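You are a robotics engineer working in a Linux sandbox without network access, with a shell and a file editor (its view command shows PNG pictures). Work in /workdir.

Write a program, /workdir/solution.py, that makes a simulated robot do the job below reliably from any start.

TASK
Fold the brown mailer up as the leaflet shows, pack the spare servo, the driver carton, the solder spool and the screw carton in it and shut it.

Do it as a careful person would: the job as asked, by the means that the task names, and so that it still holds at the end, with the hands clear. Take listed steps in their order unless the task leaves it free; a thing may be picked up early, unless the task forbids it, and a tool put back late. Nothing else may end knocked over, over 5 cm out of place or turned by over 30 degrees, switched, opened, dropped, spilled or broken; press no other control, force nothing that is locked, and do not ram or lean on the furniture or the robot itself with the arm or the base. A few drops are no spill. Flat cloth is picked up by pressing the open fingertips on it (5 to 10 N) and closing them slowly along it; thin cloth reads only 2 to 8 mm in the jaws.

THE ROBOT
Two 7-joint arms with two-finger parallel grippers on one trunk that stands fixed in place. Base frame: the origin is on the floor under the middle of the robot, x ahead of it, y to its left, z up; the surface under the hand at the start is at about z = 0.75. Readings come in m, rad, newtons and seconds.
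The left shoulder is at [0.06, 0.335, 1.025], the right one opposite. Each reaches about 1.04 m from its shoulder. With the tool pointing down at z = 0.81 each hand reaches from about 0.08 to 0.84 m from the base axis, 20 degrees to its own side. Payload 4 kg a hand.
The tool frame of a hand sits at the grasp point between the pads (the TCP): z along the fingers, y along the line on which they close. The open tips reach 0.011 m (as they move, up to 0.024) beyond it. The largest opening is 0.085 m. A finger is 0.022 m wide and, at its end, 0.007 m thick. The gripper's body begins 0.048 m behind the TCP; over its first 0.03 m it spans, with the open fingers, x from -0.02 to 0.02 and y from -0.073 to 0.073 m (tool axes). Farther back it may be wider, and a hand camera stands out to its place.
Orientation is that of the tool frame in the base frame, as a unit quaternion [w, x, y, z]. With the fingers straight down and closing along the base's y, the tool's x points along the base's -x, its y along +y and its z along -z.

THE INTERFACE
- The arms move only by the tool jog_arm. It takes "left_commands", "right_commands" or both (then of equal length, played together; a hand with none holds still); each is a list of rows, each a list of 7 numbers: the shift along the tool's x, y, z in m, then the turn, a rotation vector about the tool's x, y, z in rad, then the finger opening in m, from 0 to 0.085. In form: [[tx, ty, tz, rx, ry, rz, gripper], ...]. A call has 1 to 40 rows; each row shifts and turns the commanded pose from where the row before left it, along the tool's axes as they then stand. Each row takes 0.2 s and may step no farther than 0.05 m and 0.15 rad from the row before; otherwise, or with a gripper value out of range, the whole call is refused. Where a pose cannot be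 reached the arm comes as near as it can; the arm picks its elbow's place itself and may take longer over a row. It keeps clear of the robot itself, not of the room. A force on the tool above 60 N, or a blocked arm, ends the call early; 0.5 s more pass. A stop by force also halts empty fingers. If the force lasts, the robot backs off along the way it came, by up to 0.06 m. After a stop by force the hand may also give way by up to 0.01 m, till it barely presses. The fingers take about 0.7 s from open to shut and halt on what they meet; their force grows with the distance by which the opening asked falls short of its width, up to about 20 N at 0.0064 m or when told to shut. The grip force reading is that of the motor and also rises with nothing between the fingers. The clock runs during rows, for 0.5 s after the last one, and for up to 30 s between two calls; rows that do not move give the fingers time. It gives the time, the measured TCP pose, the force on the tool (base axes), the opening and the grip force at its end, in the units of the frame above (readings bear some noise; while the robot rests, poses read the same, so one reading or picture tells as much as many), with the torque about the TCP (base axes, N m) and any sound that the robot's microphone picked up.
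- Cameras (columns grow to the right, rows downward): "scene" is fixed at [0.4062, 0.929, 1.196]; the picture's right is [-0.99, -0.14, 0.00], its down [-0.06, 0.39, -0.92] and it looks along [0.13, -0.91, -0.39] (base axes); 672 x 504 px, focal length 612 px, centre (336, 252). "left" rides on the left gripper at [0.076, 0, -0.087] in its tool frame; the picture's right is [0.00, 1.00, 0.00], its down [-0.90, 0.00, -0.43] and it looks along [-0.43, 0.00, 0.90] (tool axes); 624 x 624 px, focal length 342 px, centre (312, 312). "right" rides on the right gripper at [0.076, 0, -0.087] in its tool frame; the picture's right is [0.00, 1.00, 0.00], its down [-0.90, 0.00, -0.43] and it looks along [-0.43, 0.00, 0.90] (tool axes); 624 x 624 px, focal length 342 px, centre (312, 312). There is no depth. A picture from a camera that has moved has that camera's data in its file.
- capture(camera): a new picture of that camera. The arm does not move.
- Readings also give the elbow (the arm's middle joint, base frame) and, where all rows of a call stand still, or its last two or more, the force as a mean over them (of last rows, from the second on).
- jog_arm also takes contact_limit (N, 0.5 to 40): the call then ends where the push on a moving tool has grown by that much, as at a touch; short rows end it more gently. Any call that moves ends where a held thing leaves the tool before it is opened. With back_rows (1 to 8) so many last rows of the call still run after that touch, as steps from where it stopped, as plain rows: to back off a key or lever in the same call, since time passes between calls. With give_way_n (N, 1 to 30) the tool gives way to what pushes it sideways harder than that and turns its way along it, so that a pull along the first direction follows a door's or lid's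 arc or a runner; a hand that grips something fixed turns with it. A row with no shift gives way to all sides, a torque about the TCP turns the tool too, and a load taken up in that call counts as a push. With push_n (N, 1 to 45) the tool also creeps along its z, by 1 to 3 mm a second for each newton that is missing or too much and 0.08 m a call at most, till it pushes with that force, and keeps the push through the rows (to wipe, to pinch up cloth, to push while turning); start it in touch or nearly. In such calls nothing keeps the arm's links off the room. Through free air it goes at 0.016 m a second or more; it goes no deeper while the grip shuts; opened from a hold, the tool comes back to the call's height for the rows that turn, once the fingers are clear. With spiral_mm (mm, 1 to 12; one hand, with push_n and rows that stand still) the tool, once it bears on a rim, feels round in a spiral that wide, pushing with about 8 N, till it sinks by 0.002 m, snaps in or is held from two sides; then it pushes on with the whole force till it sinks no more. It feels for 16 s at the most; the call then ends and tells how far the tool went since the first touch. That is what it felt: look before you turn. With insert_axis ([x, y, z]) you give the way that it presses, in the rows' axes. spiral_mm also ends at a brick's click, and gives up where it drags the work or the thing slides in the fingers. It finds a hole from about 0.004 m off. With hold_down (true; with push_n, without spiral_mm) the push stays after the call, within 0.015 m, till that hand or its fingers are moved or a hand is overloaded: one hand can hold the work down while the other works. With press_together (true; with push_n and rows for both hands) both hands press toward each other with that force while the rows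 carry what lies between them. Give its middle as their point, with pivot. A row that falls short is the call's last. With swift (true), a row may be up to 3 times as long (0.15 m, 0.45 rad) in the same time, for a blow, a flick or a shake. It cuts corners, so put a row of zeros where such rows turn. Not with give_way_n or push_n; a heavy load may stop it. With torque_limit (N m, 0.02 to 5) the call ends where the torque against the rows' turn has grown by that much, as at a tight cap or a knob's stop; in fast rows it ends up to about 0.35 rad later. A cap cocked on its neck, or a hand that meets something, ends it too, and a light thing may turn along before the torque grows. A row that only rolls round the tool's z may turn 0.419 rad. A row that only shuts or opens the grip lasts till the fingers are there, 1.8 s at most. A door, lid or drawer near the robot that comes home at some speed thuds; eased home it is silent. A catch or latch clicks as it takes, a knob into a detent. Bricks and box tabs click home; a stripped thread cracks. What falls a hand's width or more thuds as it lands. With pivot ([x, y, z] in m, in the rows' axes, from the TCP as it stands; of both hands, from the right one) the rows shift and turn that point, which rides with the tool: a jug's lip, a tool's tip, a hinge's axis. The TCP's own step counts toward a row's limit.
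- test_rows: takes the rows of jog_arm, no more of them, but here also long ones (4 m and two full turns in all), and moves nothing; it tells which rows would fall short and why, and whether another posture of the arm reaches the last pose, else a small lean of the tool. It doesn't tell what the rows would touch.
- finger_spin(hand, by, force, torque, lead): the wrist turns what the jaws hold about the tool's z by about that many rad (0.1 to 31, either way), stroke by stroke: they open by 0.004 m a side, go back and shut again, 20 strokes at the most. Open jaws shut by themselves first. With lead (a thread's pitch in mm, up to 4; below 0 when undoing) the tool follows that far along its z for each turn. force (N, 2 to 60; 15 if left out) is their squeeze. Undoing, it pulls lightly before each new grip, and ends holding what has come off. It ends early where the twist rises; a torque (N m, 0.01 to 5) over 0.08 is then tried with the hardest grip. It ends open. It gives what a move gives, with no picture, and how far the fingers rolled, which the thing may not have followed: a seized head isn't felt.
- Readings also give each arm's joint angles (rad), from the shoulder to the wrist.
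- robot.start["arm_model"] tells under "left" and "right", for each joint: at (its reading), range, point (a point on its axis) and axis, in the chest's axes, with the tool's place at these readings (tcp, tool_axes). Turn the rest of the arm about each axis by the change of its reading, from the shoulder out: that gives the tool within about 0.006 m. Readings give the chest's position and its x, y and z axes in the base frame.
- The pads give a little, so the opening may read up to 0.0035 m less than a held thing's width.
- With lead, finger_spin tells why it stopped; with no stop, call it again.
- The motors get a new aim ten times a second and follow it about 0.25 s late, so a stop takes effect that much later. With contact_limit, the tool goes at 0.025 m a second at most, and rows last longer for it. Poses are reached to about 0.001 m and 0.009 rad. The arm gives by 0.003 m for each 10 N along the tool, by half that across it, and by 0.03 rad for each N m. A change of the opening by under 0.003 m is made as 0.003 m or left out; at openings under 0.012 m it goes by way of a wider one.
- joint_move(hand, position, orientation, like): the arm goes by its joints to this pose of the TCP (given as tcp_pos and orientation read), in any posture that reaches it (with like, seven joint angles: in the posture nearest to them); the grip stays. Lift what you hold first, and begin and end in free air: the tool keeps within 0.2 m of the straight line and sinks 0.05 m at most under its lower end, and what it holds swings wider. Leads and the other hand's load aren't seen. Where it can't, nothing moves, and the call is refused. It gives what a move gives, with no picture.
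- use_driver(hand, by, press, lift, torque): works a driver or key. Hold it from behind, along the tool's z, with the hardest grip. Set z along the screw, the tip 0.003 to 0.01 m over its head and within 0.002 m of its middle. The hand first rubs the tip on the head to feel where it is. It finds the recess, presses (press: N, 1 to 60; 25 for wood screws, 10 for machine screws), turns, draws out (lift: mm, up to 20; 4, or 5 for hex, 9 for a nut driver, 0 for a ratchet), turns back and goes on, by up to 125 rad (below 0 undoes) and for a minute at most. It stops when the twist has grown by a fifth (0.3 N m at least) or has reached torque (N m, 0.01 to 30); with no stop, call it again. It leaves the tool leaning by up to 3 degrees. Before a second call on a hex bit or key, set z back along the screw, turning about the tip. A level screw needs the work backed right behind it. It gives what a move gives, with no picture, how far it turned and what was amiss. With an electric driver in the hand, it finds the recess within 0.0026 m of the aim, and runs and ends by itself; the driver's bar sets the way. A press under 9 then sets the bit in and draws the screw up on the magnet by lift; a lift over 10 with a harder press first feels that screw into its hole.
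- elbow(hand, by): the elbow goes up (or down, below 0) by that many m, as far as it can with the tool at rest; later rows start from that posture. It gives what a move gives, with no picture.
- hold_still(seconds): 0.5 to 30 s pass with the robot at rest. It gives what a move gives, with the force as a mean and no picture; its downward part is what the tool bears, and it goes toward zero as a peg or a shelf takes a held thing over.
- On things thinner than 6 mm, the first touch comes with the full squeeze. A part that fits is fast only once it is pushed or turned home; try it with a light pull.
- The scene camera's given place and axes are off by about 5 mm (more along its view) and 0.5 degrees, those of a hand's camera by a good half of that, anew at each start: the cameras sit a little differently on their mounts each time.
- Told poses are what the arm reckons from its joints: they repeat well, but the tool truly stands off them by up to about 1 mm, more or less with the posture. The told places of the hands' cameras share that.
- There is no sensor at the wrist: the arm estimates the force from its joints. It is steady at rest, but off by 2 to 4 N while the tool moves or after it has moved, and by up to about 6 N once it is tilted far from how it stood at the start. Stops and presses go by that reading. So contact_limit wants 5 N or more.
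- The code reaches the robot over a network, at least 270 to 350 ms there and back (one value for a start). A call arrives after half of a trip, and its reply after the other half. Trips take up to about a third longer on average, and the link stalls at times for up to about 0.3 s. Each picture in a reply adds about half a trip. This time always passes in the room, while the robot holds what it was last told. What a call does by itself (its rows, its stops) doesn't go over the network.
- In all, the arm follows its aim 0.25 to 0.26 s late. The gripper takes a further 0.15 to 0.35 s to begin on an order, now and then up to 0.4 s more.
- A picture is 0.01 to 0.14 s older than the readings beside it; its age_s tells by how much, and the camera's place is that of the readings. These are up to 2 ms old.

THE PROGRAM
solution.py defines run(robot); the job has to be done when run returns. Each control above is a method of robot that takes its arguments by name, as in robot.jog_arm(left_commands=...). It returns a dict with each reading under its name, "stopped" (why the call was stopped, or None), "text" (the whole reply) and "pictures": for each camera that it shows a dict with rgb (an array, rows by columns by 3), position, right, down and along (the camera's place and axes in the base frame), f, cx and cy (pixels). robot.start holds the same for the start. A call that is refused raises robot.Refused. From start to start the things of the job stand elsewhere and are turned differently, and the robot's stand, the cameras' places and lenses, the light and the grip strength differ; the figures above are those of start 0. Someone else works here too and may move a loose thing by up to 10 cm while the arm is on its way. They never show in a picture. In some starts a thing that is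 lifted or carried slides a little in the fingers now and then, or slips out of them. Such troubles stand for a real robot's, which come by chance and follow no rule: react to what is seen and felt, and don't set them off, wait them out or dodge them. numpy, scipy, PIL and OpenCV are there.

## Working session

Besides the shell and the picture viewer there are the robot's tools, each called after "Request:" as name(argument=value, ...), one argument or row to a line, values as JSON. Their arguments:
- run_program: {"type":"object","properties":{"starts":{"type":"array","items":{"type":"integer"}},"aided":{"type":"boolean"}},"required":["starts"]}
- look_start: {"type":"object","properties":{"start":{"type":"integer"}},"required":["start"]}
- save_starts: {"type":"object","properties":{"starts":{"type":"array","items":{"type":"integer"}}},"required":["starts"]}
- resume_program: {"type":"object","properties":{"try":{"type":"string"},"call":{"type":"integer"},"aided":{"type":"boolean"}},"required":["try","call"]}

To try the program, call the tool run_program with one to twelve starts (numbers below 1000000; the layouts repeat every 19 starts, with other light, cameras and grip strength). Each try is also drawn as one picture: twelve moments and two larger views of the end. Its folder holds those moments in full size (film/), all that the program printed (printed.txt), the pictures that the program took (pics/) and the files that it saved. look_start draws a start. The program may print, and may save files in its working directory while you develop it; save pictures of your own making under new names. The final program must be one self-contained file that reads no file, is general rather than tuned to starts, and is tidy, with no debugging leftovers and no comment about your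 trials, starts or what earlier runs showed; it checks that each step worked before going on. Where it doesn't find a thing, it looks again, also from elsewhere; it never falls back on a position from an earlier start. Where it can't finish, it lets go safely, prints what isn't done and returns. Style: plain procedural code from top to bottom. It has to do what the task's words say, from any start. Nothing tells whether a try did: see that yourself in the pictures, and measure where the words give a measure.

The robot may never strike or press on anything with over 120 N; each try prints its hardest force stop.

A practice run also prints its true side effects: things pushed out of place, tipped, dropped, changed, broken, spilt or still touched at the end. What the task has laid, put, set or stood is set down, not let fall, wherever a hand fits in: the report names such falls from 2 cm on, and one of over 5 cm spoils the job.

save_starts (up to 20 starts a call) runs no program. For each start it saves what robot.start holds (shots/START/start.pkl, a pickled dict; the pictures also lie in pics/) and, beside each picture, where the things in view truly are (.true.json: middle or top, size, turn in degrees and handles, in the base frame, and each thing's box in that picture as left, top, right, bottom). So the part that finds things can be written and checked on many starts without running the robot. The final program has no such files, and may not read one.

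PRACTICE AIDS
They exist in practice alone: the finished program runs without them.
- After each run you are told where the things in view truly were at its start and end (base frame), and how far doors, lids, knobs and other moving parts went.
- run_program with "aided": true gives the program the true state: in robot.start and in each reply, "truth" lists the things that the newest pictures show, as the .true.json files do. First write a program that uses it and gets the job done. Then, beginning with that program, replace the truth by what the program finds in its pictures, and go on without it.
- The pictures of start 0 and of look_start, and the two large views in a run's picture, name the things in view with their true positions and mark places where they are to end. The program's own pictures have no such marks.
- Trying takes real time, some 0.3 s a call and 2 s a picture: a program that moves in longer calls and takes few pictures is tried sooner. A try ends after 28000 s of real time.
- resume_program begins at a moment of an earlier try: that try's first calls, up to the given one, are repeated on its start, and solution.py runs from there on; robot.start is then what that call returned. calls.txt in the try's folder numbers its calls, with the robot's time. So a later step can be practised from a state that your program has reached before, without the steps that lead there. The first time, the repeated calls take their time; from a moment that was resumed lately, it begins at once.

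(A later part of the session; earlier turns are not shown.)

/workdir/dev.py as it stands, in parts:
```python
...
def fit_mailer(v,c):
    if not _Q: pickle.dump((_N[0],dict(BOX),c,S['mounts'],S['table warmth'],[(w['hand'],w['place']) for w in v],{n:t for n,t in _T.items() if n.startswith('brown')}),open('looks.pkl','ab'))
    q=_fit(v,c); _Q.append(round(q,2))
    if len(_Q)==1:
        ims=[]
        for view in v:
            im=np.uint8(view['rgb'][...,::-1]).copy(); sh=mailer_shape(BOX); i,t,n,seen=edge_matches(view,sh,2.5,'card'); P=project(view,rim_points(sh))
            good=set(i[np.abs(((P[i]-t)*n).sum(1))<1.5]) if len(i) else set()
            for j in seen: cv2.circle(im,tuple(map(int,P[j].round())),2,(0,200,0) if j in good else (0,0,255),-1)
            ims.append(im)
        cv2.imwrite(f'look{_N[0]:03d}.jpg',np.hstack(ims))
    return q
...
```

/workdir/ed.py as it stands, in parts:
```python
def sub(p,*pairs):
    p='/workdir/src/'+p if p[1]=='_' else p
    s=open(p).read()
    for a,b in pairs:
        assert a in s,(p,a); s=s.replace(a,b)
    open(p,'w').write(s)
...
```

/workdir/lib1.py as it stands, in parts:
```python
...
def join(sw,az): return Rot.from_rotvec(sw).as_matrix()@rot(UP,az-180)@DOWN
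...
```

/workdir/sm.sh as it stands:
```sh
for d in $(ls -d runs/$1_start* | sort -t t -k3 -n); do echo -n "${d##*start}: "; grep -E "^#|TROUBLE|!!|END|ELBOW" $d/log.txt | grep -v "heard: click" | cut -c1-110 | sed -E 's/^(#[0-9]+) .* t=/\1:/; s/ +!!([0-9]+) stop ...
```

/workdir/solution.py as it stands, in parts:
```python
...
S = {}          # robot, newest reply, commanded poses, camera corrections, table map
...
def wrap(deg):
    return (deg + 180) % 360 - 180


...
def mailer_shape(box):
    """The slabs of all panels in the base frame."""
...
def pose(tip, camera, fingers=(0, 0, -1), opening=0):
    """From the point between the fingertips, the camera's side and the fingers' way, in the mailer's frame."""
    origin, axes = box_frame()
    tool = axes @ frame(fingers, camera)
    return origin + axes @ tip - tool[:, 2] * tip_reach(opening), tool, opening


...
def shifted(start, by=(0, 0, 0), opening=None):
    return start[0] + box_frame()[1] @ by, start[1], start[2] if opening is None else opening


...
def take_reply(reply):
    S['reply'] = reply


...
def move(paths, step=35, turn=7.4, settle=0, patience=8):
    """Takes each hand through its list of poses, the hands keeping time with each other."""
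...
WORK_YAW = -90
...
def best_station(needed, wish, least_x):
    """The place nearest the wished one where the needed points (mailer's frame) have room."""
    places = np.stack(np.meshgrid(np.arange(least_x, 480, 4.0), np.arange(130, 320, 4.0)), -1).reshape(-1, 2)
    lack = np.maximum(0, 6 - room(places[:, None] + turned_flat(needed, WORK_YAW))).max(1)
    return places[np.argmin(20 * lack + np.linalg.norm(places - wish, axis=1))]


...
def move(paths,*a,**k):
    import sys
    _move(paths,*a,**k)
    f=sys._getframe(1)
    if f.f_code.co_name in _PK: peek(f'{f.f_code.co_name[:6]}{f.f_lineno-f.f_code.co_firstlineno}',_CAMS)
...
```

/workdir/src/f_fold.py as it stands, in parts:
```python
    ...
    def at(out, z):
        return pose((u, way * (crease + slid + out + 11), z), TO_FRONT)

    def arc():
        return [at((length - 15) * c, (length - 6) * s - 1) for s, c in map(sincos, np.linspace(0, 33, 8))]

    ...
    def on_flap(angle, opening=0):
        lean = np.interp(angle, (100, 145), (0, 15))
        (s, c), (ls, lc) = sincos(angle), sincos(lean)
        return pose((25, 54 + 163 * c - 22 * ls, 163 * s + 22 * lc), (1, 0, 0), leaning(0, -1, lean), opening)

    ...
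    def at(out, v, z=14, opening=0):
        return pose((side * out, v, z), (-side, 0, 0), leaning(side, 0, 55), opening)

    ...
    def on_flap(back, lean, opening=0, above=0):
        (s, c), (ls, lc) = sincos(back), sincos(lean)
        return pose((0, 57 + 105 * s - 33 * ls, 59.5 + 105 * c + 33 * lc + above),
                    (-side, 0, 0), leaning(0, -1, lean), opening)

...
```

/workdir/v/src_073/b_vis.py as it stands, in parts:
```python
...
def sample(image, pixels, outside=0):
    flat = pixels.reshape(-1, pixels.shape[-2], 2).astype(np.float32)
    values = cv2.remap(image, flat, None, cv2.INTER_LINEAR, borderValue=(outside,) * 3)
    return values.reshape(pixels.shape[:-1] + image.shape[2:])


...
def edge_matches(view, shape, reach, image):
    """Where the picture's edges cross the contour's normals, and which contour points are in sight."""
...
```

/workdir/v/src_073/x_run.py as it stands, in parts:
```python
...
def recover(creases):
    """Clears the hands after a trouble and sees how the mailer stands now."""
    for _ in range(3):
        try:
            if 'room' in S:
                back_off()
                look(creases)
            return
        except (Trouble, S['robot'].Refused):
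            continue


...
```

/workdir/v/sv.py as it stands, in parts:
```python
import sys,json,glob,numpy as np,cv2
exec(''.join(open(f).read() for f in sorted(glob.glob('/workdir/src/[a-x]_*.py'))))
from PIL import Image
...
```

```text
truly, at the start (base frame, m): brown mailer middle [0.403, 0.151, 0.751], turned -27.0 degrees; spare servo middle [0.276, -0.122, 0.766], turned 18.0 degrees; brown mailer inside top [0.405, 0.154, 0.753], turned -27.0 degrees; driver carton middle [0.356, -0.097, 0.764], turned 18.0 degrees; solder spool middle [0.303, -0.208, 0.765], turned 18.0 degrees; screw carton middle [0.383, -0.183, 0.764], turned 18.0 degrees; brown mailer back wall middle [0.441, 0.225, 0.751], turned to -0.0 degrees (shut 90.0, open 0.0); brown mailer right back ear middle [0.533, 0.176, 0.751], turned to 0.0 degrees (shut 90.0, open 0.0); brown mailer lid middle [0.478, 0.297, 0.751], turned to -0.0 degrees (shut 90.0, open 0.0); brown mailer right lid wing middle [0.561, 0.255, 0.751], turned to 0.0 degrees (shut 90.0, open 0.0); picking board middle [0.329, -0.153, 0.753], turned 18.0 degrees; brown mailer right outer wall middle [0.503, 0.099, 0.751], turned to -0.0 degrees (shut 90.0, open 0.0); orange t-shirt middle [0.615, -0.414, 0.789], its own corners (two of the hem, then the upper outer ends) [[0.62, -0.333, 0.756], [0.638, -0.409, 0.755], [0.517, -0.43, 0.755], [0.688, -0.353, 0.757]], the middle of its top edge [0.563, -0.506, 0.756], 17% lying open; brown mailer tuck flap middle [0.514, 0.366, 0.751], turned to -0.0 degrees (shut 90.0, open 0.0); shirt tub middle [0.605, -0.405, 0.79], turned -180.0 degrees; brown mailer left lid wing middle [0.396, 0.34, 0.751], turned to 0.0 degrees (shut 90.0, open 0.0)
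truly, at the end (base frame, m): brown mailer middle [0.381, 0.171, 0.751], turned -90.0 degrees; brown mailer right wall top middle [0.38, 0.091, 0.809], turned to 92.5 degrees (shut 90.0, open 0.0); brown mailer left wall top middle [0.381, 0.251, 0.809], turned to 92.6 degrees (shut 90.0, open 0.0); brown mailer right front ear middle [0.35, 0.091, 0.779], turned to 89.5 degrees (shut 90.0, open 0.0); brown mailer right outer wall middle [0.38, 0.087, 0.781], turned to 89.5 degrees (shut 90.0, open 0.0); brown mailer left front ear middle [0.351, 0.251, 0.779], turned to 89.5 degrees (shut 90.0, open 0.0); brown mailer left outer wall middle [0.381, 0.254, 0.781], turned to 89.5 degrees (shut 90.0, open 0.0); brown mailer right inner wall middle [0.38, 0.094, 0.781], turned to 86.8 degrees (shut 90.0, open 0.0); brown mailer right lid wing middle [0.381, 0.101, 0.786], turned to 96.7 degrees (shut 90.0, open 0.0); brown mailer left inner wall middle [0.381, 0.247, 0.781], turned to 86.7 degrees (shut 90.0, open 0.0); brown mailer left lid wing middle [0.382, 0.24, 0.786], turned to 96.7 degrees (shut 90.0, open 0.0); brown mailer lid middle [0.381, 0.171, 0.807], turned to 91.4 degrees (shut 90.0, open 0.0); picking board middle [0.329, -0.153, 0.753], turned 18.0 degrees; brown mailer front wall middle [0.326, 0.171, 0.78], turned to 89.2 degrees (shut 90.0, open 0.0); brown mailer tuck flap middle [0.329, 0.171, 0.779], turned to 88.2 degrees (shut 90.0, open 0.0); brown mailer back wall middle [0.434, 0.17, 0.781], turned to 91.2 degrees (shut 90.0, open 0.0)
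truly, parts that move: brown mailer back wall turns from 90 (shut) to 0 (open) degrees: -0 at the start, -0 to 155.4 on the way, 91.2 at the end; brown mailer right back ear turns from 90 (shut) to 0 (open) degrees: 0 at the start, -56 to 148 on the way, 89.9 at the end; brown mailer lid turns from 90 (shut) to 0 (open) degrees: -0 at the start, -41.8 to 91.4 on the way, 91.4 at the end; brown mailer right lid wing turns from 90 (shut) to 0 (open) degrees: 0 at the start, 0 to 172 on the way, 96.7 at the end; brown mailer right outer wall turns from 90 (shut) to 0 (open) degrees: -0 at the start, -0.6 to 90.5 on the way, 89.5 at the end; brown mailer tuck flap turns from 90 (shut) to 0 (open) degrees: -0 at the start, -32.1 to 109.5 on the way, 88.2 at the end; brown mailer left lid wing turns from 90 (shut) to 0 (open) degrees: 0 at the start, 0 to 172 on the way, 96.7 at the end; brown mailer right front ear turns from 90 (shut) to 0 (open) degrees: -0 at the start, -23.7 to 151.9 on the way, 89.5 at the end

start 44: the program ran to its end; ended at 853 s after 368 calls; force stops 0; side effects: none; picture: runs/074_start44/film.png
truly, at the start (base frame, m): brown mailer middle [0.439, 0.159, 0.751], turned -168.0 degrees; spare servo middle [0.545, -0.168, 0.766], turned -90.0 degrees; brown mailer inside top [0.44, 0.155, 0.753], turned -168.0 degrees; driver carton middle [0.545, -0.252, 0.764], turned -90.0 degrees; solder spool middle [0.455, -0.168, 0.765], turned -90.0 degrees; screw carton middle [0.455, -0.252, 0.764], turned -90.0 degrees; brown mailer back wall middle [0.455, 0.077, 0.751], turned to -0.0 degrees (shut 90.0, open 0.0); brown mailer right back ear middle [0.354, 0.058, 0.751], turned to 0.0 degrees (shut 90.0, open 0.0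); brown mailer left back ear middle [0.557, 0.1, 0.751], turned to 0.0 degrees (shut 90.0, open 0.0); brown mailer lid middle [0.472, -0.002, 0.751], turned to -0.0 degrees (shut 90.0, open 0.0); brown mailer right outer wall middle [0.329, 0.136, 0.751], turned to -0.0 degrees (shut 90.0, open 0.0); brown mailer left outer wall middle [0.549, 0.181, 0.751], turned to -0.0 degrees (shut 90.0, open 0.0); brown mailer front wall middle [0.422, 0.24, 0.751], turned to 0.0 degrees (shut 90.0, open 0.0); brown mailer right lid wing middle [0.381, -0.022, 0.751], turned to 0.0 degrees (shut 90.0, open 0.0); brown mailer left lid wing middle [0.563, 0.016, 0.751], turned to 0.0 degrees (shut 90.0, open 0.0); brown mailer right wall top middle [0.297, 0.13, 0.751], turned to -0.0 degrees (shut 90.0, open 0.0)
truly, at the end (base frame, m): brown mailer right wall top middle [0.38, 0.093, 0.81], turned to 88.6 degrees (shut 90.0, open 0.0); brown mailer left wall top middle [0.379, 0.253, 0.809], turned to 92.4 degrees (shut 90.0, open 0.0); brown mailer right front ear middle [0.349, 0.093, 0.779], turned to 89.5 degrees (shut 90.0, open 0.0); brown mailer right outer wall middle [0.38, 0.089, 0.781], turned to 89.5 degrees (shut 90.0, open 0.0); brown mailer left outer wall middle [0.379, 0.257, 0.781], turned to 89.5 degrees (shut 90.0, open 0.0); brown mailer right inner wall middle [0.38, 0.097, 0.781], turned to 90.7 degrees (shut 90.0, open 0.0); brown mailer right lid wing middle [0.381, 0.104, 0.786], turned to 97.6 degrees (shut 90.0, open 0.0); brown mailer left inner wall middle [0.379, 0.249, 0.781], turned to 86.9 degrees (shut 90.0, open 0.0); brown mailer left lid wing middle [0.38, 0.242, 0.786], turned to 98.1 degrees (shut 90.0, open 0.0); brown mailer lid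 middle [0.38, 0.173, 0.807], turned to 91.3 degrees (shut 90.0, open 0.0); brown mailer front wall middle [0.325, 0.173, 0.78], turned to 89.2 degrees (shut 90.0, open 0.0); brown mailer tuck flap middle [0.328, 0.173, 0.779], turned to 88.3 degrees (shut 90.0, open 0.0); brown mailer back wall middle [0.433, 0.173, 0.781], turned to 91.2 degrees (shut 90.0, open 0.0); picking board middle [0.5, -0.21, 0.753], turned -90.0 degrees
truly, parts that move: brown mailer back wall turns from 90 (shut) to 0 (open) degrees: -0 at the start, -0 to 152.8 on the way, 91.2 at the end; brown mailer right back ear turns from 90 (shut) to 0 (open) degrees: 0 at the start, -47 to 149 on the way, 89.7 at the end; brown mailer left back ear turns from 90 (shut) to 0 (open) degrees: 0 at the start, -47 to 147.5 on the way, 89.5 at the end; brown mailer lid turns from 90 (shut) to 0 (open) degrees: -0 at the start, -41.7 to 91.3 on the way, 91.3 at the end; brown mailer right outer wall turns from 90 (shut) to 0 (open) degrees: -0 at the start, -0 to 90.5 on the way, 89.5 at the end; brown mailer left outer wall turns from 90 (shut) to 0 (open) degrees: -0 at the start, -0 to 90.5 on the way, 89.5 at the end; brown mailer front wall turns from 90 (shut) to 0 (open) degrees: 0 at the start, 0 to 146.6 on the way, 89.2 at the end; brown mailer right lid wing turns from 90 (shut) to 0 (open) degrees: 0 at the start, 0 to 172 on the way, 97.6 at the end
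```

```bash
cd /workdir; sh sm.sh 074 260; for s in 36 37 41 44 38 40; do echo == $s; sed -n '/^#6/,/^#8/p' runs/074_start$s/log.txt | grep -E "click|press|roll_side|RWT|LWT|RIW|LIW" | cut -c1-170; done
```

```text
29: #0:0 #1:69    ELBOW 30 [0.0591, -0.3449, 1.4451] #2:92 #3:159 Lr Lr #4:283 #5:335 #6:389 #7:472 #8:586 #9:653 #10:718 #11:754 #12:790 #13:835 END t= 888.6  [] 

36: #0:0 #1:58 #2:78 #3:144 Lr Lr #4:270 #5:314 #6:364 #7:446 #8:563 #9:629 #10:670 #11:713 #12:756 #13:793 END t= 846.1  [] 

37: #0:0 #1:53 #2:73 #3:138 Lr #4:259 #5:308 #6:361 #7:440 #8:548 #9:612 #10:648 #11:682 #12:713 #13:750 END t= 799.7  [] 

38: #0:0 #1:54 #2:99 #3:164 Lr #4:284 #5:331 #6:380 #7:460 #8:570 #9:634 #10:673 #11:708 #12:741 #13:782 END t= 833.2  [] 

39: #0:0 #1:55 #2:78 #3:144 Lr #4:268 #5:316 #6:368 #7:450 Lr #8:567 #9:633 #10:674 #11:715 #12:748 #13:782 END t= 835.4  [] 

40: #0:0 #1:56 #2:79 #3:147 Lr Lr #4:276 #5:327 #6:381 #7:464 Lr    ELBOW 225 [0.4301, -0.3439, 1.225] #8:598 #9:665 #10:703 #11:748 #12:784 #13:827    ELBOW 394 [0.3299, -0.3631, 1.3459] END t= 901.7  [] 

41: #0:0 #1:69 #2:91 #3:157 Lr Lr #4:281 #5:329 #6:378 #7:464 #8:582 #9:648 #10:687 #11:723 #12:759 #13:799 END t= 851.3  [] 

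42: #0:0 #1:54 #2:76 #3:142 Lr #4:266 #5:314 #6:365 #7:446 Lr #8:563 #9:628 #10:669 #11:705 #12:740 #13:783 Ll END t= 836.2  [] 

44: #0:0 #1:58 #2:81 #3:150 Lr Lr #4:278 #5:324 #6:376 #7:459 #8:572 #9:640 #10:680 #11:719 #12:756 #13:797 Ll END t= 852.0  [] 

51: #0:0 #1:66 #2:108 #3:174 Lr Lr #4:296 #5:344 #6:393 #7:479 #8:594 #9:660 #10:699 #11:733 #12:769 #13:806 Ll END t= 861.4  [] 

== 36
  g roll_side 9.2
 look@170 q0.96 (377,181,-90) BW~89 LID~3 LOW~89 err -0.2,-0.2,-0.4 | BW=90 LFE=90 LIW=101 LOW=90 LWT=78
   !!173 heard: click, click
  press left [ 0.4 -0.5 27.2] [-75.9  16.1  62.6]
 look@177 q0.96 (377,182,-90) BW~89 LID~3 LOW~89 err 0.2,-0.3,-0.4 | LIW=86 LWT=93
  g roll_side 9.2
 look@204 q0.96 (378,317,-89) BW~90 LID~2 LOW~89 ROW~89 err 0.7,-1.6,0.9 | RFE=90 RIW=102 ROW=90
   !!208 heard: click, click
  press right [ 1.1 -1.5 26. ] [77.6 15.2 63.4]
 look@215 q0.93 (379,317,-89) BW~90 LID~2 LOW~89 ROW~89 err 1.0,-1.4,1.1 | RIW=91
 look@230 q0.98 (383,317,-90) BW~90 LID~-2 LOW~88 ROW~89 err 0.5,0.6,-0.2 | RLW=98 RWT=88
== 37
  g roll_side 9.6
 look@168 q0.97 (377,170,-90) BW~89 LID~2 LOW~89 err 0.0,-0.3,-0.0 | BW=89 LFE=90 LIW=101 LOW=90 LWT=78
   !!171 heard: click, click
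  press left [-0.3 -1.9 26.6] [-76.9  15.3  62.2]
 look@174 q0.97 (377,171,-90) BW~89 LID~2 LOW~89 err 0.4,-0.4,0.1 | LIW=87 LWT=93
  g roll_side 9.3
 look@201 q0.9 (377,320,-88) BW~88 LID~3 LOW~90 ROW~89 err 0.7,-1.8,1.0 | RFE=90 RIW=101 ROW=90
   !!205 heard: click, click
  press right [ 1.3  0.1 26.1] [77.8 15.9 63.3]
 look@212 q0.88 (378,320,-88) BW~88 LID~3 LOW~90 ROW~89 err 0.6,-1.2,1.1 | RIW=89
 look@227 q0.98 (380,322,-88) BW~90 LID~-3 LOW~89 ROW~88 err -0.4,0.3,0.2 | RLW=98 RWT=90
== 41
  g roll_side 9.7
 look@168 q0.94 (376,172,-90) BW~88 LID~4 LOW~89 err -0.1,-0.8,-0.3 | BW=90 LIW=102 LOW=90 LWT=77
   !!171 heard: click, click
  press left [-1.1 -0.8 26.9] [-77.7  15.6  62.6]
 look@175 q0.94 (376,173,-90) BW~89 LID~4 LOW~89 err 0.1,-0.7,-0.3 | LIW=87 LWT=93
  g roll_side 9.4
 look@203 q0.96 (378,317,-89) BW~89 LID~2 LOW~89 ROW~89 err 0.3,0.3,0.7 | RFE=90 RIW=101 ROW=90
   !!207 heard: click, click
  press right [ 1.2 -0.4 25.7] [77.8 16.3 63.5]
 look@214 q0.95 (379,317,-89) BW~89 LID~2 LOW~89 ROW~89 err 0.5,0.8,0.7 | RIW=90
 look@229 q0.95 (380,315,-89) BW~90 LID~-2 LOW~88 ROW~88 err 0.4,0.2,0.6 | RLW=98 RWT=89
== 44
  g roll_side 9.1
 look@171 q0.91 (378,170,-90) BW~88 LID~3 LOW~89 err -0.3,-0.8,-0.5 | BW=89 LFE=90 LIW=100 LOW=90 LWT=79
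   !!174 heard: click, click
  press left [-0.5 -2.8 26.8] [-77.7  14.7  62.8]
 look@177 q0.9 (378,171,-91) BW~88 LID~3 LOW~89 err -0.7,-0.9,-0.6 | LIW=87 LWT=93
  g roll_side 9.6
   !!202 heard: click, click
 look@204 q0.95 (380,316,-90) BW~89 LID~2 LOW~89 ROW~89 err 1.2,-0.2,0.5 | RFE=90 RIW=99 ROW=90
  press right [ 0.5 -0.8 25.3] [78.5 14.6 63.2]
 look@215 q0.95 (380,316,-90) BW~88 LID~3 LOW~89 ROW~89 err 1.0,-0.1,0.3 | RIW=91
 look@230 q0.97 (382,314,-90) BW~90 LID~-2 LOW~88 ROW~88 err 0.4,0.5,0.0 | RLW=98 RWT=88
== 38
  g roll_side 9.1
 look@176 q0.97 (373,182,-90) BW~87 LID~1 LOW~88 err -0.0,0.3,0.2 | BW=87 LIW=100 LOW=90 LWT=80
   !!179 heard: click, click
  press left [-2.1  0.1 28.4] [-76.6  15.   62.7]
 look@182 q0.97 (374,183,-90) BW~88 LID~2 LOW~88 err -0.6,0.6,0.3 | LIW=86 LWT=93
  g roll_side 9.6
 look@210 q0.88 (376,317,-88) BW~87 LID~4 LOW~89 ROW~89 err 0.5,-1.3,0.8 | RFE=90 RIW=101 ROW=90
   !!214 heard: click, click
  press right [ 1.3 -0.  26.1] [78.1 14.8 62.8]
 look@221 q0.9 (375,317,-88) BW~88 LID~3 LOW~89 ROW~88 err 1.4,-2.0,1.3 | BW=89 RIW=87
 look@236 q0.93 (378,315,-89) BW~90 LID~-2 LOW~89 ROW~88 err -0.3,-0.4,-0.2 | RLW=98 RWT=92
== 40
  g roll_side 9.5
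 look@171 q0.96 (389,183,-91) BW~90 LID~2 LOW~89 err -0.4,-0.0,0.0 | BW=90 LIW=101 LOW=90 LWT=78
   !!174 heard: click, click
  press left [-0.5 -0.6 27.1] [-75.9  15.5  62.6]
 look@178 q0.95 (389,184,-91) BW~90 LID~2 LOW~89 err -0.9,-0.0,0.0 | LIW=86 LWT=93
  g roll_side 9.2
 look@212 q0.91 (378,317,-90) BW~89 LID~3 LOW~89 ROW~89 err 0.6,0.3,-0.1 | RFE=90 RIW=100 ROW=90
   !!217 heard: click, click
  press right [ 2.4 -1.  25.1] [77.1 16.3 63.1]
 look@224 q0.92 (378,317,-90) BW~90 LID~2 LOW~85 ROW~89 err 0.1,0.3,-0.1 | RIW=86
 look@241 q0.95 (379,318,-90) BW~90 LID~-3 LOW~88 ROW~89 err 0.4,0.2,-0.3 | RLW=99 RWT=94
```

```bash
cd /workdir; cat src/b_vis.py src/h_shut.py; cat src/[a-x]_*.py > /tmp/final.py; python3 -m pyflakes /tmp/final.py 2>&1 | head; awk 'length>130' /tmp/final.py | wc -l; python3 - <<'E'
import ast,re
s=open('/tmp/final.py').read()
t=ast.parse(s)
names=[n.name for n in ast.walk(t) if isinstance(n,ast.FunctionDef)]+[x.id for n in t.body if isinstance(n,ast.Assign) for tg in n.targets for x in ast.walk(tg) if isinstance(x,ast.Name)]
print([n for n in names if len(re.findall(r'\b'+n+r'\b',s))<2])
E
```

```text
# ---------------------------------------------------------------- seeing

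def make_view(hand, picture):
    """A hand camera's picture with its pose; 'warmth' is high on card and low on the table."""
    rgb = cv2.GaussianBlur(picture['rgb'].astype(np.float32), (0, 0), 0.7)
    return {'hand': hand, 'rgb': rgb, 'warmth': np.log(rgb[..., 0] + 4) - np.log(rgb[..., 2] + 4),
            'place': 1000 * np.array(picture['position']),
            'axes': np.column_stack([picture['right'], picture['down'], picture['along']]),
            'zoom': max(1, 330 / (1000 * picture['position'][2] - TABLE)),
            'f': picture['f'], 'centre': np.array([picture['cx'], picture['cy']]) - 0.5}


def mark_card(view):
    """Adds how much each pixel looks like card, and where a black gripper hides the scene."""
    view['card'] = np.float32(np.clip((view['warmth'] - S['table warmth'][view['hand']] - 0.03) / 0.24, 0, 1))
    view['hidden'] = ((view['rgb'].max(2) < 62) & (view['card'] < 0.9)).astype(np.float32)
    view['gain'] = (view['card'] - 0.5) * (1 - view['hidden'])
    return view


def camera_pose(view, mounts=None):
    """A mount is the camera's shift and turn on the hand, and the tilt by which the arm misjudges the hand."""
    shift, turn, tilt = np.split((mounts or S['mounts'])[view['hand']], (3, 6))
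    turn, tilt = Rotation.from_rotvec([turn, [*tilt, 0]], degrees=True).as_matrix()
    return view['place'] + view['axes'] @ shift, tilt @ view['axes'] @ turn


def project(view, points, mounts=None):
    place, axes = camera_pose(view, mounts)
    local = (points - place) @ axes
    return view['centre'] + view['f'] * local[..., :2] / np.maximum(local[..., 2:], 20)


def sample(image, pixels, outside=0):
    flat = pixels.reshape(-1, pixels.shape[-2], 2).astype(np.float32)
    values = cv2.remap(image, flat, None, cv2.INTER_LINEAR, borderValue=(outside,) * 3)
    return values.reshape(pixels.shape[:-1] + image.shape[2:])


def silhouette(view, shape, scale=1):
    mask = np.zeros([scale * n for n in view['warmth'].shape], np.uint8)
    for corners, _, _ in shape:
        pixels = np.int32(np.round(((project(view, corners) + 0.5) * scale - 0.5) * 8))
        low, high = np.split(pixels, 2)
        sides = np.stack([low, np.roll(low, 1, 0), np.roll(high, 1, 0), high], 1)
        for face in (low, high, *sides):
            cv2.fillPoly(mask, [face], 1, shift=3)
    return mask


def agreement(views, box):
    """The card-coloured pixels in the mailer's silhouette, less the others."""
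    shape = mailer_shape(box)
    return sum(view['gain'][silhouette(view, shape) > 0].sum() for view in views)


def rim_points(shape):
    return np.vstack([part[1] for part in shape])


def contour(view, shape):
    """The rim points that lie on the silhouette: their indices, pixels and outward normals."""
    pixels = project(view, rim_points(shape))
    way = project(view, np.vstack([part[2] for part in shape])) - pixels
    normal = way[:, ::-1] * (1, -1) / (np.linalg.norm(way, axis=1, keepdims=True) + 1e-9)
    mask = silhouette(view, shape, 2)

    def clear(sign):
        probe = pixels[:, None] + sign * normal[:, None] * np.array([0.9, 2.5, 5])[:, None]
        return sample(mask, 2 * probe + 0.5, outside=1).max(1) == 0

    ahead, behind = clear(1), clear(-1)
    index = np.flatnonzero(ahead != behind)
    return index, pixels[index], normal[index] * np.where(ahead[index], 1, -1)[:, None]


def edge_matches(view, shape, reach, image):
    """Where the picture's edges cross the contour's normals, and which contour points are in sight."""
    index, pixels, normal = contour(view, shape)
    if len(index) == 0:
        return index, pixels, normal, index
    normal = normal * view['zoom']
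    steps = np.arange(-reach - 2.5, reach + 2.6, 0.5)
    probe = pixels[:, None] + normal[:, None] * steps[:, None]
    across = normal[:, None, ::-1] * (1.2, -1.2)
    profile = sum(sample(view[image], probe + k * across) for k in (-1, 0, 1)) / 3
    kernel = np.array([1, 1, 1, 1, 1, 0, -1, -1, -1, -1, -1]) / 5
    fall = np.lib.stride_tricks.sliding_window_view(profile, 11, 1) @ kernel
    best = np.clip(fall.argmax(1), 1, fall.shape[1] - 2)
    a, b, c = (fall[np.arange(len(best)), best + k] for k in (-1, 0, 1))
    offset = steps[best + 5] + 0.25 * np.clip((a - c) / np.minimum(a - 2 * b + c, -1e-6), -2, 2)
    target = pixels + normal * offset[:, None]
    beside = target[:, None] + normal[:, None] * np.array([-3, 3])[:, None]
    in_sight = sample(view['hidden'], beside, outside=1).max(1) < 0.5
    found = in_sight & (b > 0.4) & (b >= np.maximum(a, c))
    return index[found], target[found], normal[found] / view['zoom'] ** 2, index[in_sight]


def refine(views, state, free, shape_of=mailer_shape, image='card', reaches=(9, 4, 2.5), calibrate=False):
    """Fits the free entries of a state (name: expected spread) to the edges in the views.

    With calibrate, the cameras' mounts are fitted too. Returns the share of the contour that fits.
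    """
    names = list(free)
    prior = np.r_[[state[n] for n in names], np.zeros(16 * calibrate)]
    spread = np.r_[[free[n] for n in names], [3, 3, 3, 0.4, 0.4, 0.4, 0.08, 0.08] * 2 * calibrate]
    x = np.r_[prior[:len(names)], *[S['mounts'][h] for h in HANDS if calibrate]]

    def unpack(x):
        mounts = dict(zip(HANDS, x[-16:].reshape(2, 8))) if calibrate else S['mounts']
        return {**state, **dict(zip(names, x))}, mounts

    def misfit(x):
        trial, mounts = unpack(x)
        points = rim_points(shape_of(trial))
        return np.concatenate([((project(view, points[i], mounts) - target) * normal).sum(1)
                               for view, (i, target, normal, _) in zip(views, matches)]
                              + [2 * (x - prior) / spread])

    for reach in reaches:
        shape = shape_of(state)
        matches = [edge_matches(view, shape, reach, image) for view in views]
        x = least_squares(misfit, x, loss='cauchy', f_scale=reach / 3, x_scale=spread, max_nfev=12).x
        fitted, S['mounts'] = unpack(x)
        state.update(fitted)
    return (np.abs(misfit(x)[:-len(x)]) < 1.5).sum() / max(30, sum(len(m[3]) for m in matches))


def search(views, box, span, turn, pitch=6):
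    """Moves the mailer to where, within a span and a turn, its contour parts card from table best."""
    shape = mailer_shape(box)
    origin = box_frame(box)[0]
    steps = np.arange(-span, span + 1, pitch)
    shifts = np.stack(np.meshgrid(steps, steps, [0]), -1).reshape(-1, 1, 3)
    turns = np.arange(-turn, turn + 1, 3)
    score = np.zeros((len(turns), len(shifts)))
    for view in views:
        index, _, normal = contour(view, shape)
        every = max(1, len(index) // 80)
        points, normal = rim_points(shape)[index[::every]], normal[::every]
        place, axes = camera_pose(view)
        outward = 7 * normal @ axes[:, :2].T
        for k, angle in enumerate(turns if len(index) else ()):
            for sign in (-1, 1):
                moved = (points + sign * outward - origin) @ rot(UP, angle).T + origin + shifts
                score[k] -= sign * sample(view['gain'], project(view, moved)).sum(1)
    k, n = np.unravel_index(score.argmax(), score.shape)
    box.update(x=box['x'] + shifts[n, 0, 0], y=box['y'] + shifts[n, 0, 1], yaw=wrap(box['yaw'] + turns[k]))


def top_view(view, image, xs, ys, z=TABLE):
    """An image laid flat on the table: rows follow xs, columns ys."""
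    grid = np.stack(np.meshgrid(xs, ys, [z], indexing='ij'), -1)[:, :, 0]
    return sample(image, project(view, grid))



# ---------------------------------------------------------------- shutting
# Points are (v, z). The left hand's back finger guides the lid while its front finger folds the flap.

LID_CREASE = np.array([55, 59.5])
# Lid, flap and radius, such that the back finger keeps its place on the lid and does not drag the mailer.
TUCKING = [(47, 116, 39), (53, 116, 38), (58, 116, 35), (62, 115, 32), (66, 112, 29), (70, 107, 26.5), (73, 104, 24.5)]
# Lid, opening and lean, once the flap is well inside.
PRESSING = [(74, 60, 12), (76, 80, 7), (81, 85, 3), (88, 85, 0), (95, 85, 0)]


def along_and_out(angle):
    """For a panel tipped forward from upright: the way along it, and the way out of its outer face."""
    s, c = sincos(angle)
    return np.array([-s, c]), np.array([c, s])


def back_finger_at(point, opening, lean):
    return pose((-20, *(point - opening / 2 * along_and_out(lean)[1])), (1, 0, 0), leaning(0, -1, lean), opening)


def behind_crease(lid, lean, overlap):
    """The back finger reaches down behind the crease between lid and flap."""
    up, out = along_and_out(lean)
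    return back_finger_at(LID_CREASE + (2, 0) + 105 * along_and_out(lid)[0] + 1.5 * out - overlap * up, 85, lean)


def on_lid(lid, distance, opening, lean):
    along, out = along_and_out(lid)
    return back_finger_at(LID_CREASE + distance * along + 1.5 * out, opening, lean)


def folding_flap(lid, flap, radius):
    """One fingertip on the lid and the other on the flap, a radius from its crease."""
    lean = min(lid - 35, 18)
    (along, out), (flap_along, flap_out) = along_and_out(lid), along_and_out(lid + flap)
    gap = 105 * along - 1.5 * out + radius * flap_along + 1.5 * flap_out
    distance, opening = np.linalg.solve(np.column_stack([along, -along_and_out(lean)[1]]), gap)
    return on_lid(lid, distance, min(opening, 85), lean)


def on_side_wall(z):
    """The right hand's upper fingertip on the top of the right side wall, clear of the lid and its wing."""
    s, c = sincos(32)
    return pose((83.5 + 42.5 * c, 10, 59 + z - 42.5 * s), TO_FRONT, leaning(1, 0, 32), 85)


def swing_lid_back():
    """Takes a lid that stands forward back by the edge of its flap, for a new try."""
    def at_edge(lid, ahead=0, above=0):
        v, z = LID_CREASE + 105 * along_and_out(lid)[0] + 52 * along_and_out(lid + BOX['flap'])[0]
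        return pose((-20, v - 11 - ahead, z - 20 + above), TO_FRONT)

    move({'left': [pose((-170, -90, 200), (1, 0, 0)), at_edge(BOX['lid'], 15, 70), at_edge(BOX['lid'], 15)]})
    move({'left': [at_edge(lid) for lid in np.arange(BOX['lid'], -80, -8)]}, step=10, settle=10)
    move({'left': [at_edge(lid) for lid in (-65, -50, -35, -20)]
          + [at_edge(0, 20), pose((-170, 20, 230), (1, 0, 0)), watching()]}, settle=1)
    BOX['lid'] = -25
    look(hands=['left'])
    if BOX['lid'] > 15:
        raise Trouble('the lid does not come back')


def tuck_flap():
    """Tips the lid forward and folds its flap in behind the front wall, the right hand holding the mailer down."""
    move({'right': [shifted(on_side_wall(60), (40, 0, 0))]})
    press('right', on_side_wall, 16)
    if BOX['lid'] > 15:
        swing_lid_back()
    tipping = [behind_crease(lid, -10, np.interp(lid, (-40, -10), (10, 15))) for lid in np.arange(BOX['lid'], 22, 10)]
    move({'left': [pose((-170, 40, 250), (1, 0, 0), opening=85), shifted(tipping[0], (0, 20, 70)), shifted(tipping[0], (0, 20, 0))]})
    move({'left': tipping + [on_lid(30, 94, 85, -17), on_lid(40, 97, 85, -24)]}, step=10)
    move({'left': [on_lid(40, 97, 65, -24)] + [on_lid(40, 97, 48, -24)] * 3 + [on_lid(40, 97, 48, -7)]}, step=5)
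    move({'left': [folding_flap(40, flap, 43) for flap in (62, 75, 90)]}, step=3, settle=2)
    move({'left': [folding_flap(40, 102, 42), folding_flap(40, 114, 40)]}, step=3, settle=2)
    if grip_width('left') > S['aim']['left'][2] + 8:
        raise Trouble('the tuck flap did not fold')
    move({'left': [folding_flap(*point) for point in TUCKING]}, step=3, settle=2)
    if measured('left')[0][2] > S['aim']['left'][0][2] + 6:
        raise Trouble('the tuck flap stands on the front wall')
    move({'right': [on_side_wall(10), shifted(on_side_wall(40), (50, 0, 0)), beside(1)]})


def shut_lid():
    """Tucks the flap in, presses the lid home and sees that it stays there."""
    if is_astray() and BOX['lid'] < 0:
        while_held(-1)
    LOOSE.update(lid=(-60, 91), flap=(30, 110))
    stand_by(lambda: {'left': [watching()], 'right': [beside(1)]})
    if BOX['lid'] < 65:
        tuck_flap()
    else:
        move({'left': [shifted(on_lid(76, 64, 80, 7), (0, 0, 70))]})
    move({'left': [on_lid(lid, 64, opening, lean) for lid, opening, lean in PRESSING]}, step=4, settle=2)
    level = fingertips('left')[2] < 61
    move({'left': [raised('left', 160), beside(-1), watching()]}, settle=1)
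    BOX.update(lid=91, flap=90)
    look()
    if not level or BOX['lid'] < 83 or BOX['flap'] < 75:
        raise Trouble('the lid is not shut with its flap inside')
python3.13: No module named pyflakes
3
['run']
```

```bash
cd /workdir; grep -n "shape_of\|image=\|refine(" src/*.py | cut -c1-170; cat > e.py <<'E'
from ed import *
sub('b_vis.py',("def edge_matches(view, shape, reach, image):","def edge_matches(view, shape, reach):"),
("sample(view[image], probe","sample(view['card'], probe"),
("def refine(views, state, free, shape_of=mailer_shape, image='card', reaches=(9, 4, 2.5), calibrate=False):","def refine(views, state, free, reaches=(9, 4, 2.5), calibrate=False):"),
("shape_of(trial)","mailer_shape(trial)"),("shape_of(state)","mailer_shape(state)"),("edge_matches(view, shape, reach, image)","edge_matches(view, shape, reach)"))
sub('/workdir/dev.py',("edge_matches(view,sh,2.5,'card')","edge_matches(view,sh,2.5)"))
E
python3 e.py; cat > fin.py <<'E'
import glob,re
s=''.join(open(f).read() for f in sorted(glob.glob('/workdir/src/[a-x]_*.py')))
s=re.sub(r'\n+# -{20,}',lambda m:'\n\n\n'+m.group().lstrip('\n'),s)
s=re.sub(r'\n{4,}','\n\n\n',s)
compile(s,'solution.py','exec'); open('/workdir/solution.py','w').write(s)
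E
python3 fin.py; awk 'length>125{print FILENAME": "FNR": "$0}' solution.py; wc solution.py; grep -n "open(\|print(" solution.py
```

```text
src/b_vis.py:100:def refine(views, state, free, shape_of=mailer_shape, image='card', reaches=(9, 4, 2.5), calibrate=False):
src/b_vis.py:116:        points = rim_points(shape_of(trial))
src/b_vis.py:122:        shape = shape_of(state)
src/d_survey.py:28:    refine(views, BOX, PLACE_SPREAD, reaches=(6, 3))
src/d_survey.py:34:    return refine(views, BOX, {**PLACE_SPREAD, **dict.fromkeys(creases, 10)})
src/d_survey.py:69:    return refine(views, BOX, PLACE_SPREAD, reaches=(12, 6, 4)) > 0.25
src/d_survey.py:148:        if refine(views, BOX, PLACE_SPREAD, reaches=(12, 5, 2.5, 2.5), calibrate=True) > 0.75:
solution.py: 756:     move({hand: arc() + [at(length + 16, 24), at(length + 16, 5), at(length + 10, -1.5), at(length - 15, -1.5)]}, step=7, settle=2)
solution.py: 899:     way = np.r_[best_station(needed, (378, 335 if side > 0 else 170), max(372, S['edge'] + 85)) - here[:2], wrap(WORK_YAW - here[2])]
solution.py: 1078:         move({worker: [pose((side * 170, 20, 250), (-side, 0, 0), opening=70), on_flap(first, 0, 70, 50), on_flap(first, 0, 70)]})
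solution.py: 1190:         take_reply(S['robot'].jog_arm(**{hand + '_commands': list(map(row_between, track, track[1:]))}, contact_limit=newtons))
solution.py: 1367:     move({'left': [pose((-170, 40, 250), (1, 0, 0), opening=85), shifted(tipping[0], (0, 20, 70)), shifted(tipping[0], (0, 20, 0))]})
 1477  9047 69740 solution.py
1460:            print(f'While trying to {words}: {trouble}')
1477:    print('Not done: ' + '; '.join(step[0] for step in left_over) if left_over else 'The mailer is folded, packed and shut.')
```

```bash
cd /workdir; cat > e.py <<'E'
from ed import *
sub('f_fold.py',("""    move({hand: arc() + [at(length + 16, 24), at(length + 16, 5), at(length + 10, -1.5), at(length - 15, -1.5)]}, step=7, settle=2)
""","""    move({hand: arc() + [at(length + 16, 24), at(length + 16, 5), at(length + 10, -1.5), at(length - 15, -1.5)]},
         step=7, settle=2)
"""),
("""    way = np.r_[best_station(needed, (378, 335 if side > 0 else 170), max(372, S['edge'] + 85)) - here[:2], wrap(WORK_YAW - here[2])]
""","""    station = best_station(needed, (378, 335 if side > 0 else 170), max(372, S['edge'] + 85))
    way = np.r_[station - here[:2], wrap(WORK_YAW - here[2])]
"""),
("""        move({worker: [pose((side * 170, 20, 250), (-side, 0, 0), opening=70), on_flap(first, 0, 70, 50), on_flap(first, 0, 70)]})
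""","""        move({worker: [pose((side * 170, 20, 250), (-side, 0, 0), opening=70),
                       on_flap(first, 0, 70, 50), on_flap(first, 0, 70)]})
"""))
sub('g_pack.py',("""        take_reply(S['robot'].jog_arm(**{hand + '_commands': list(map(row_between, track, track[1:]))}, contact_limit=newtons))
""","""        rows = list(map(row_between, track, track[1:]))
        take_reply(S['robot'].jog_arm(**{hand + '_commands': rows}, contact_limit=newtons))
"""))
sub('h_shut.py',("""    move({'left': [pose((-170, 40, 250), (1, 0, 0), opening=85), shifted(tipping[0], (0, 20, 70)), shifted(tipping[0], (0, 20, 0))]})
""","""    move({'left': [pose((-170, 40, 250), (1, 0, 0), opening=85)] + [shifted(tipping[0], (0, 20, z)) for z in (70, 0)]})
"""))
sub('x_run.py',("except (Trouble, S['robot'].Refused)","except (Trouble, ValueError, S['robot'].Refused)"))
E
python3 e.py; python3 fin.py; cp solution.py v/final_075.py; cp -r src v/src_075
```

```text
(no output)
```

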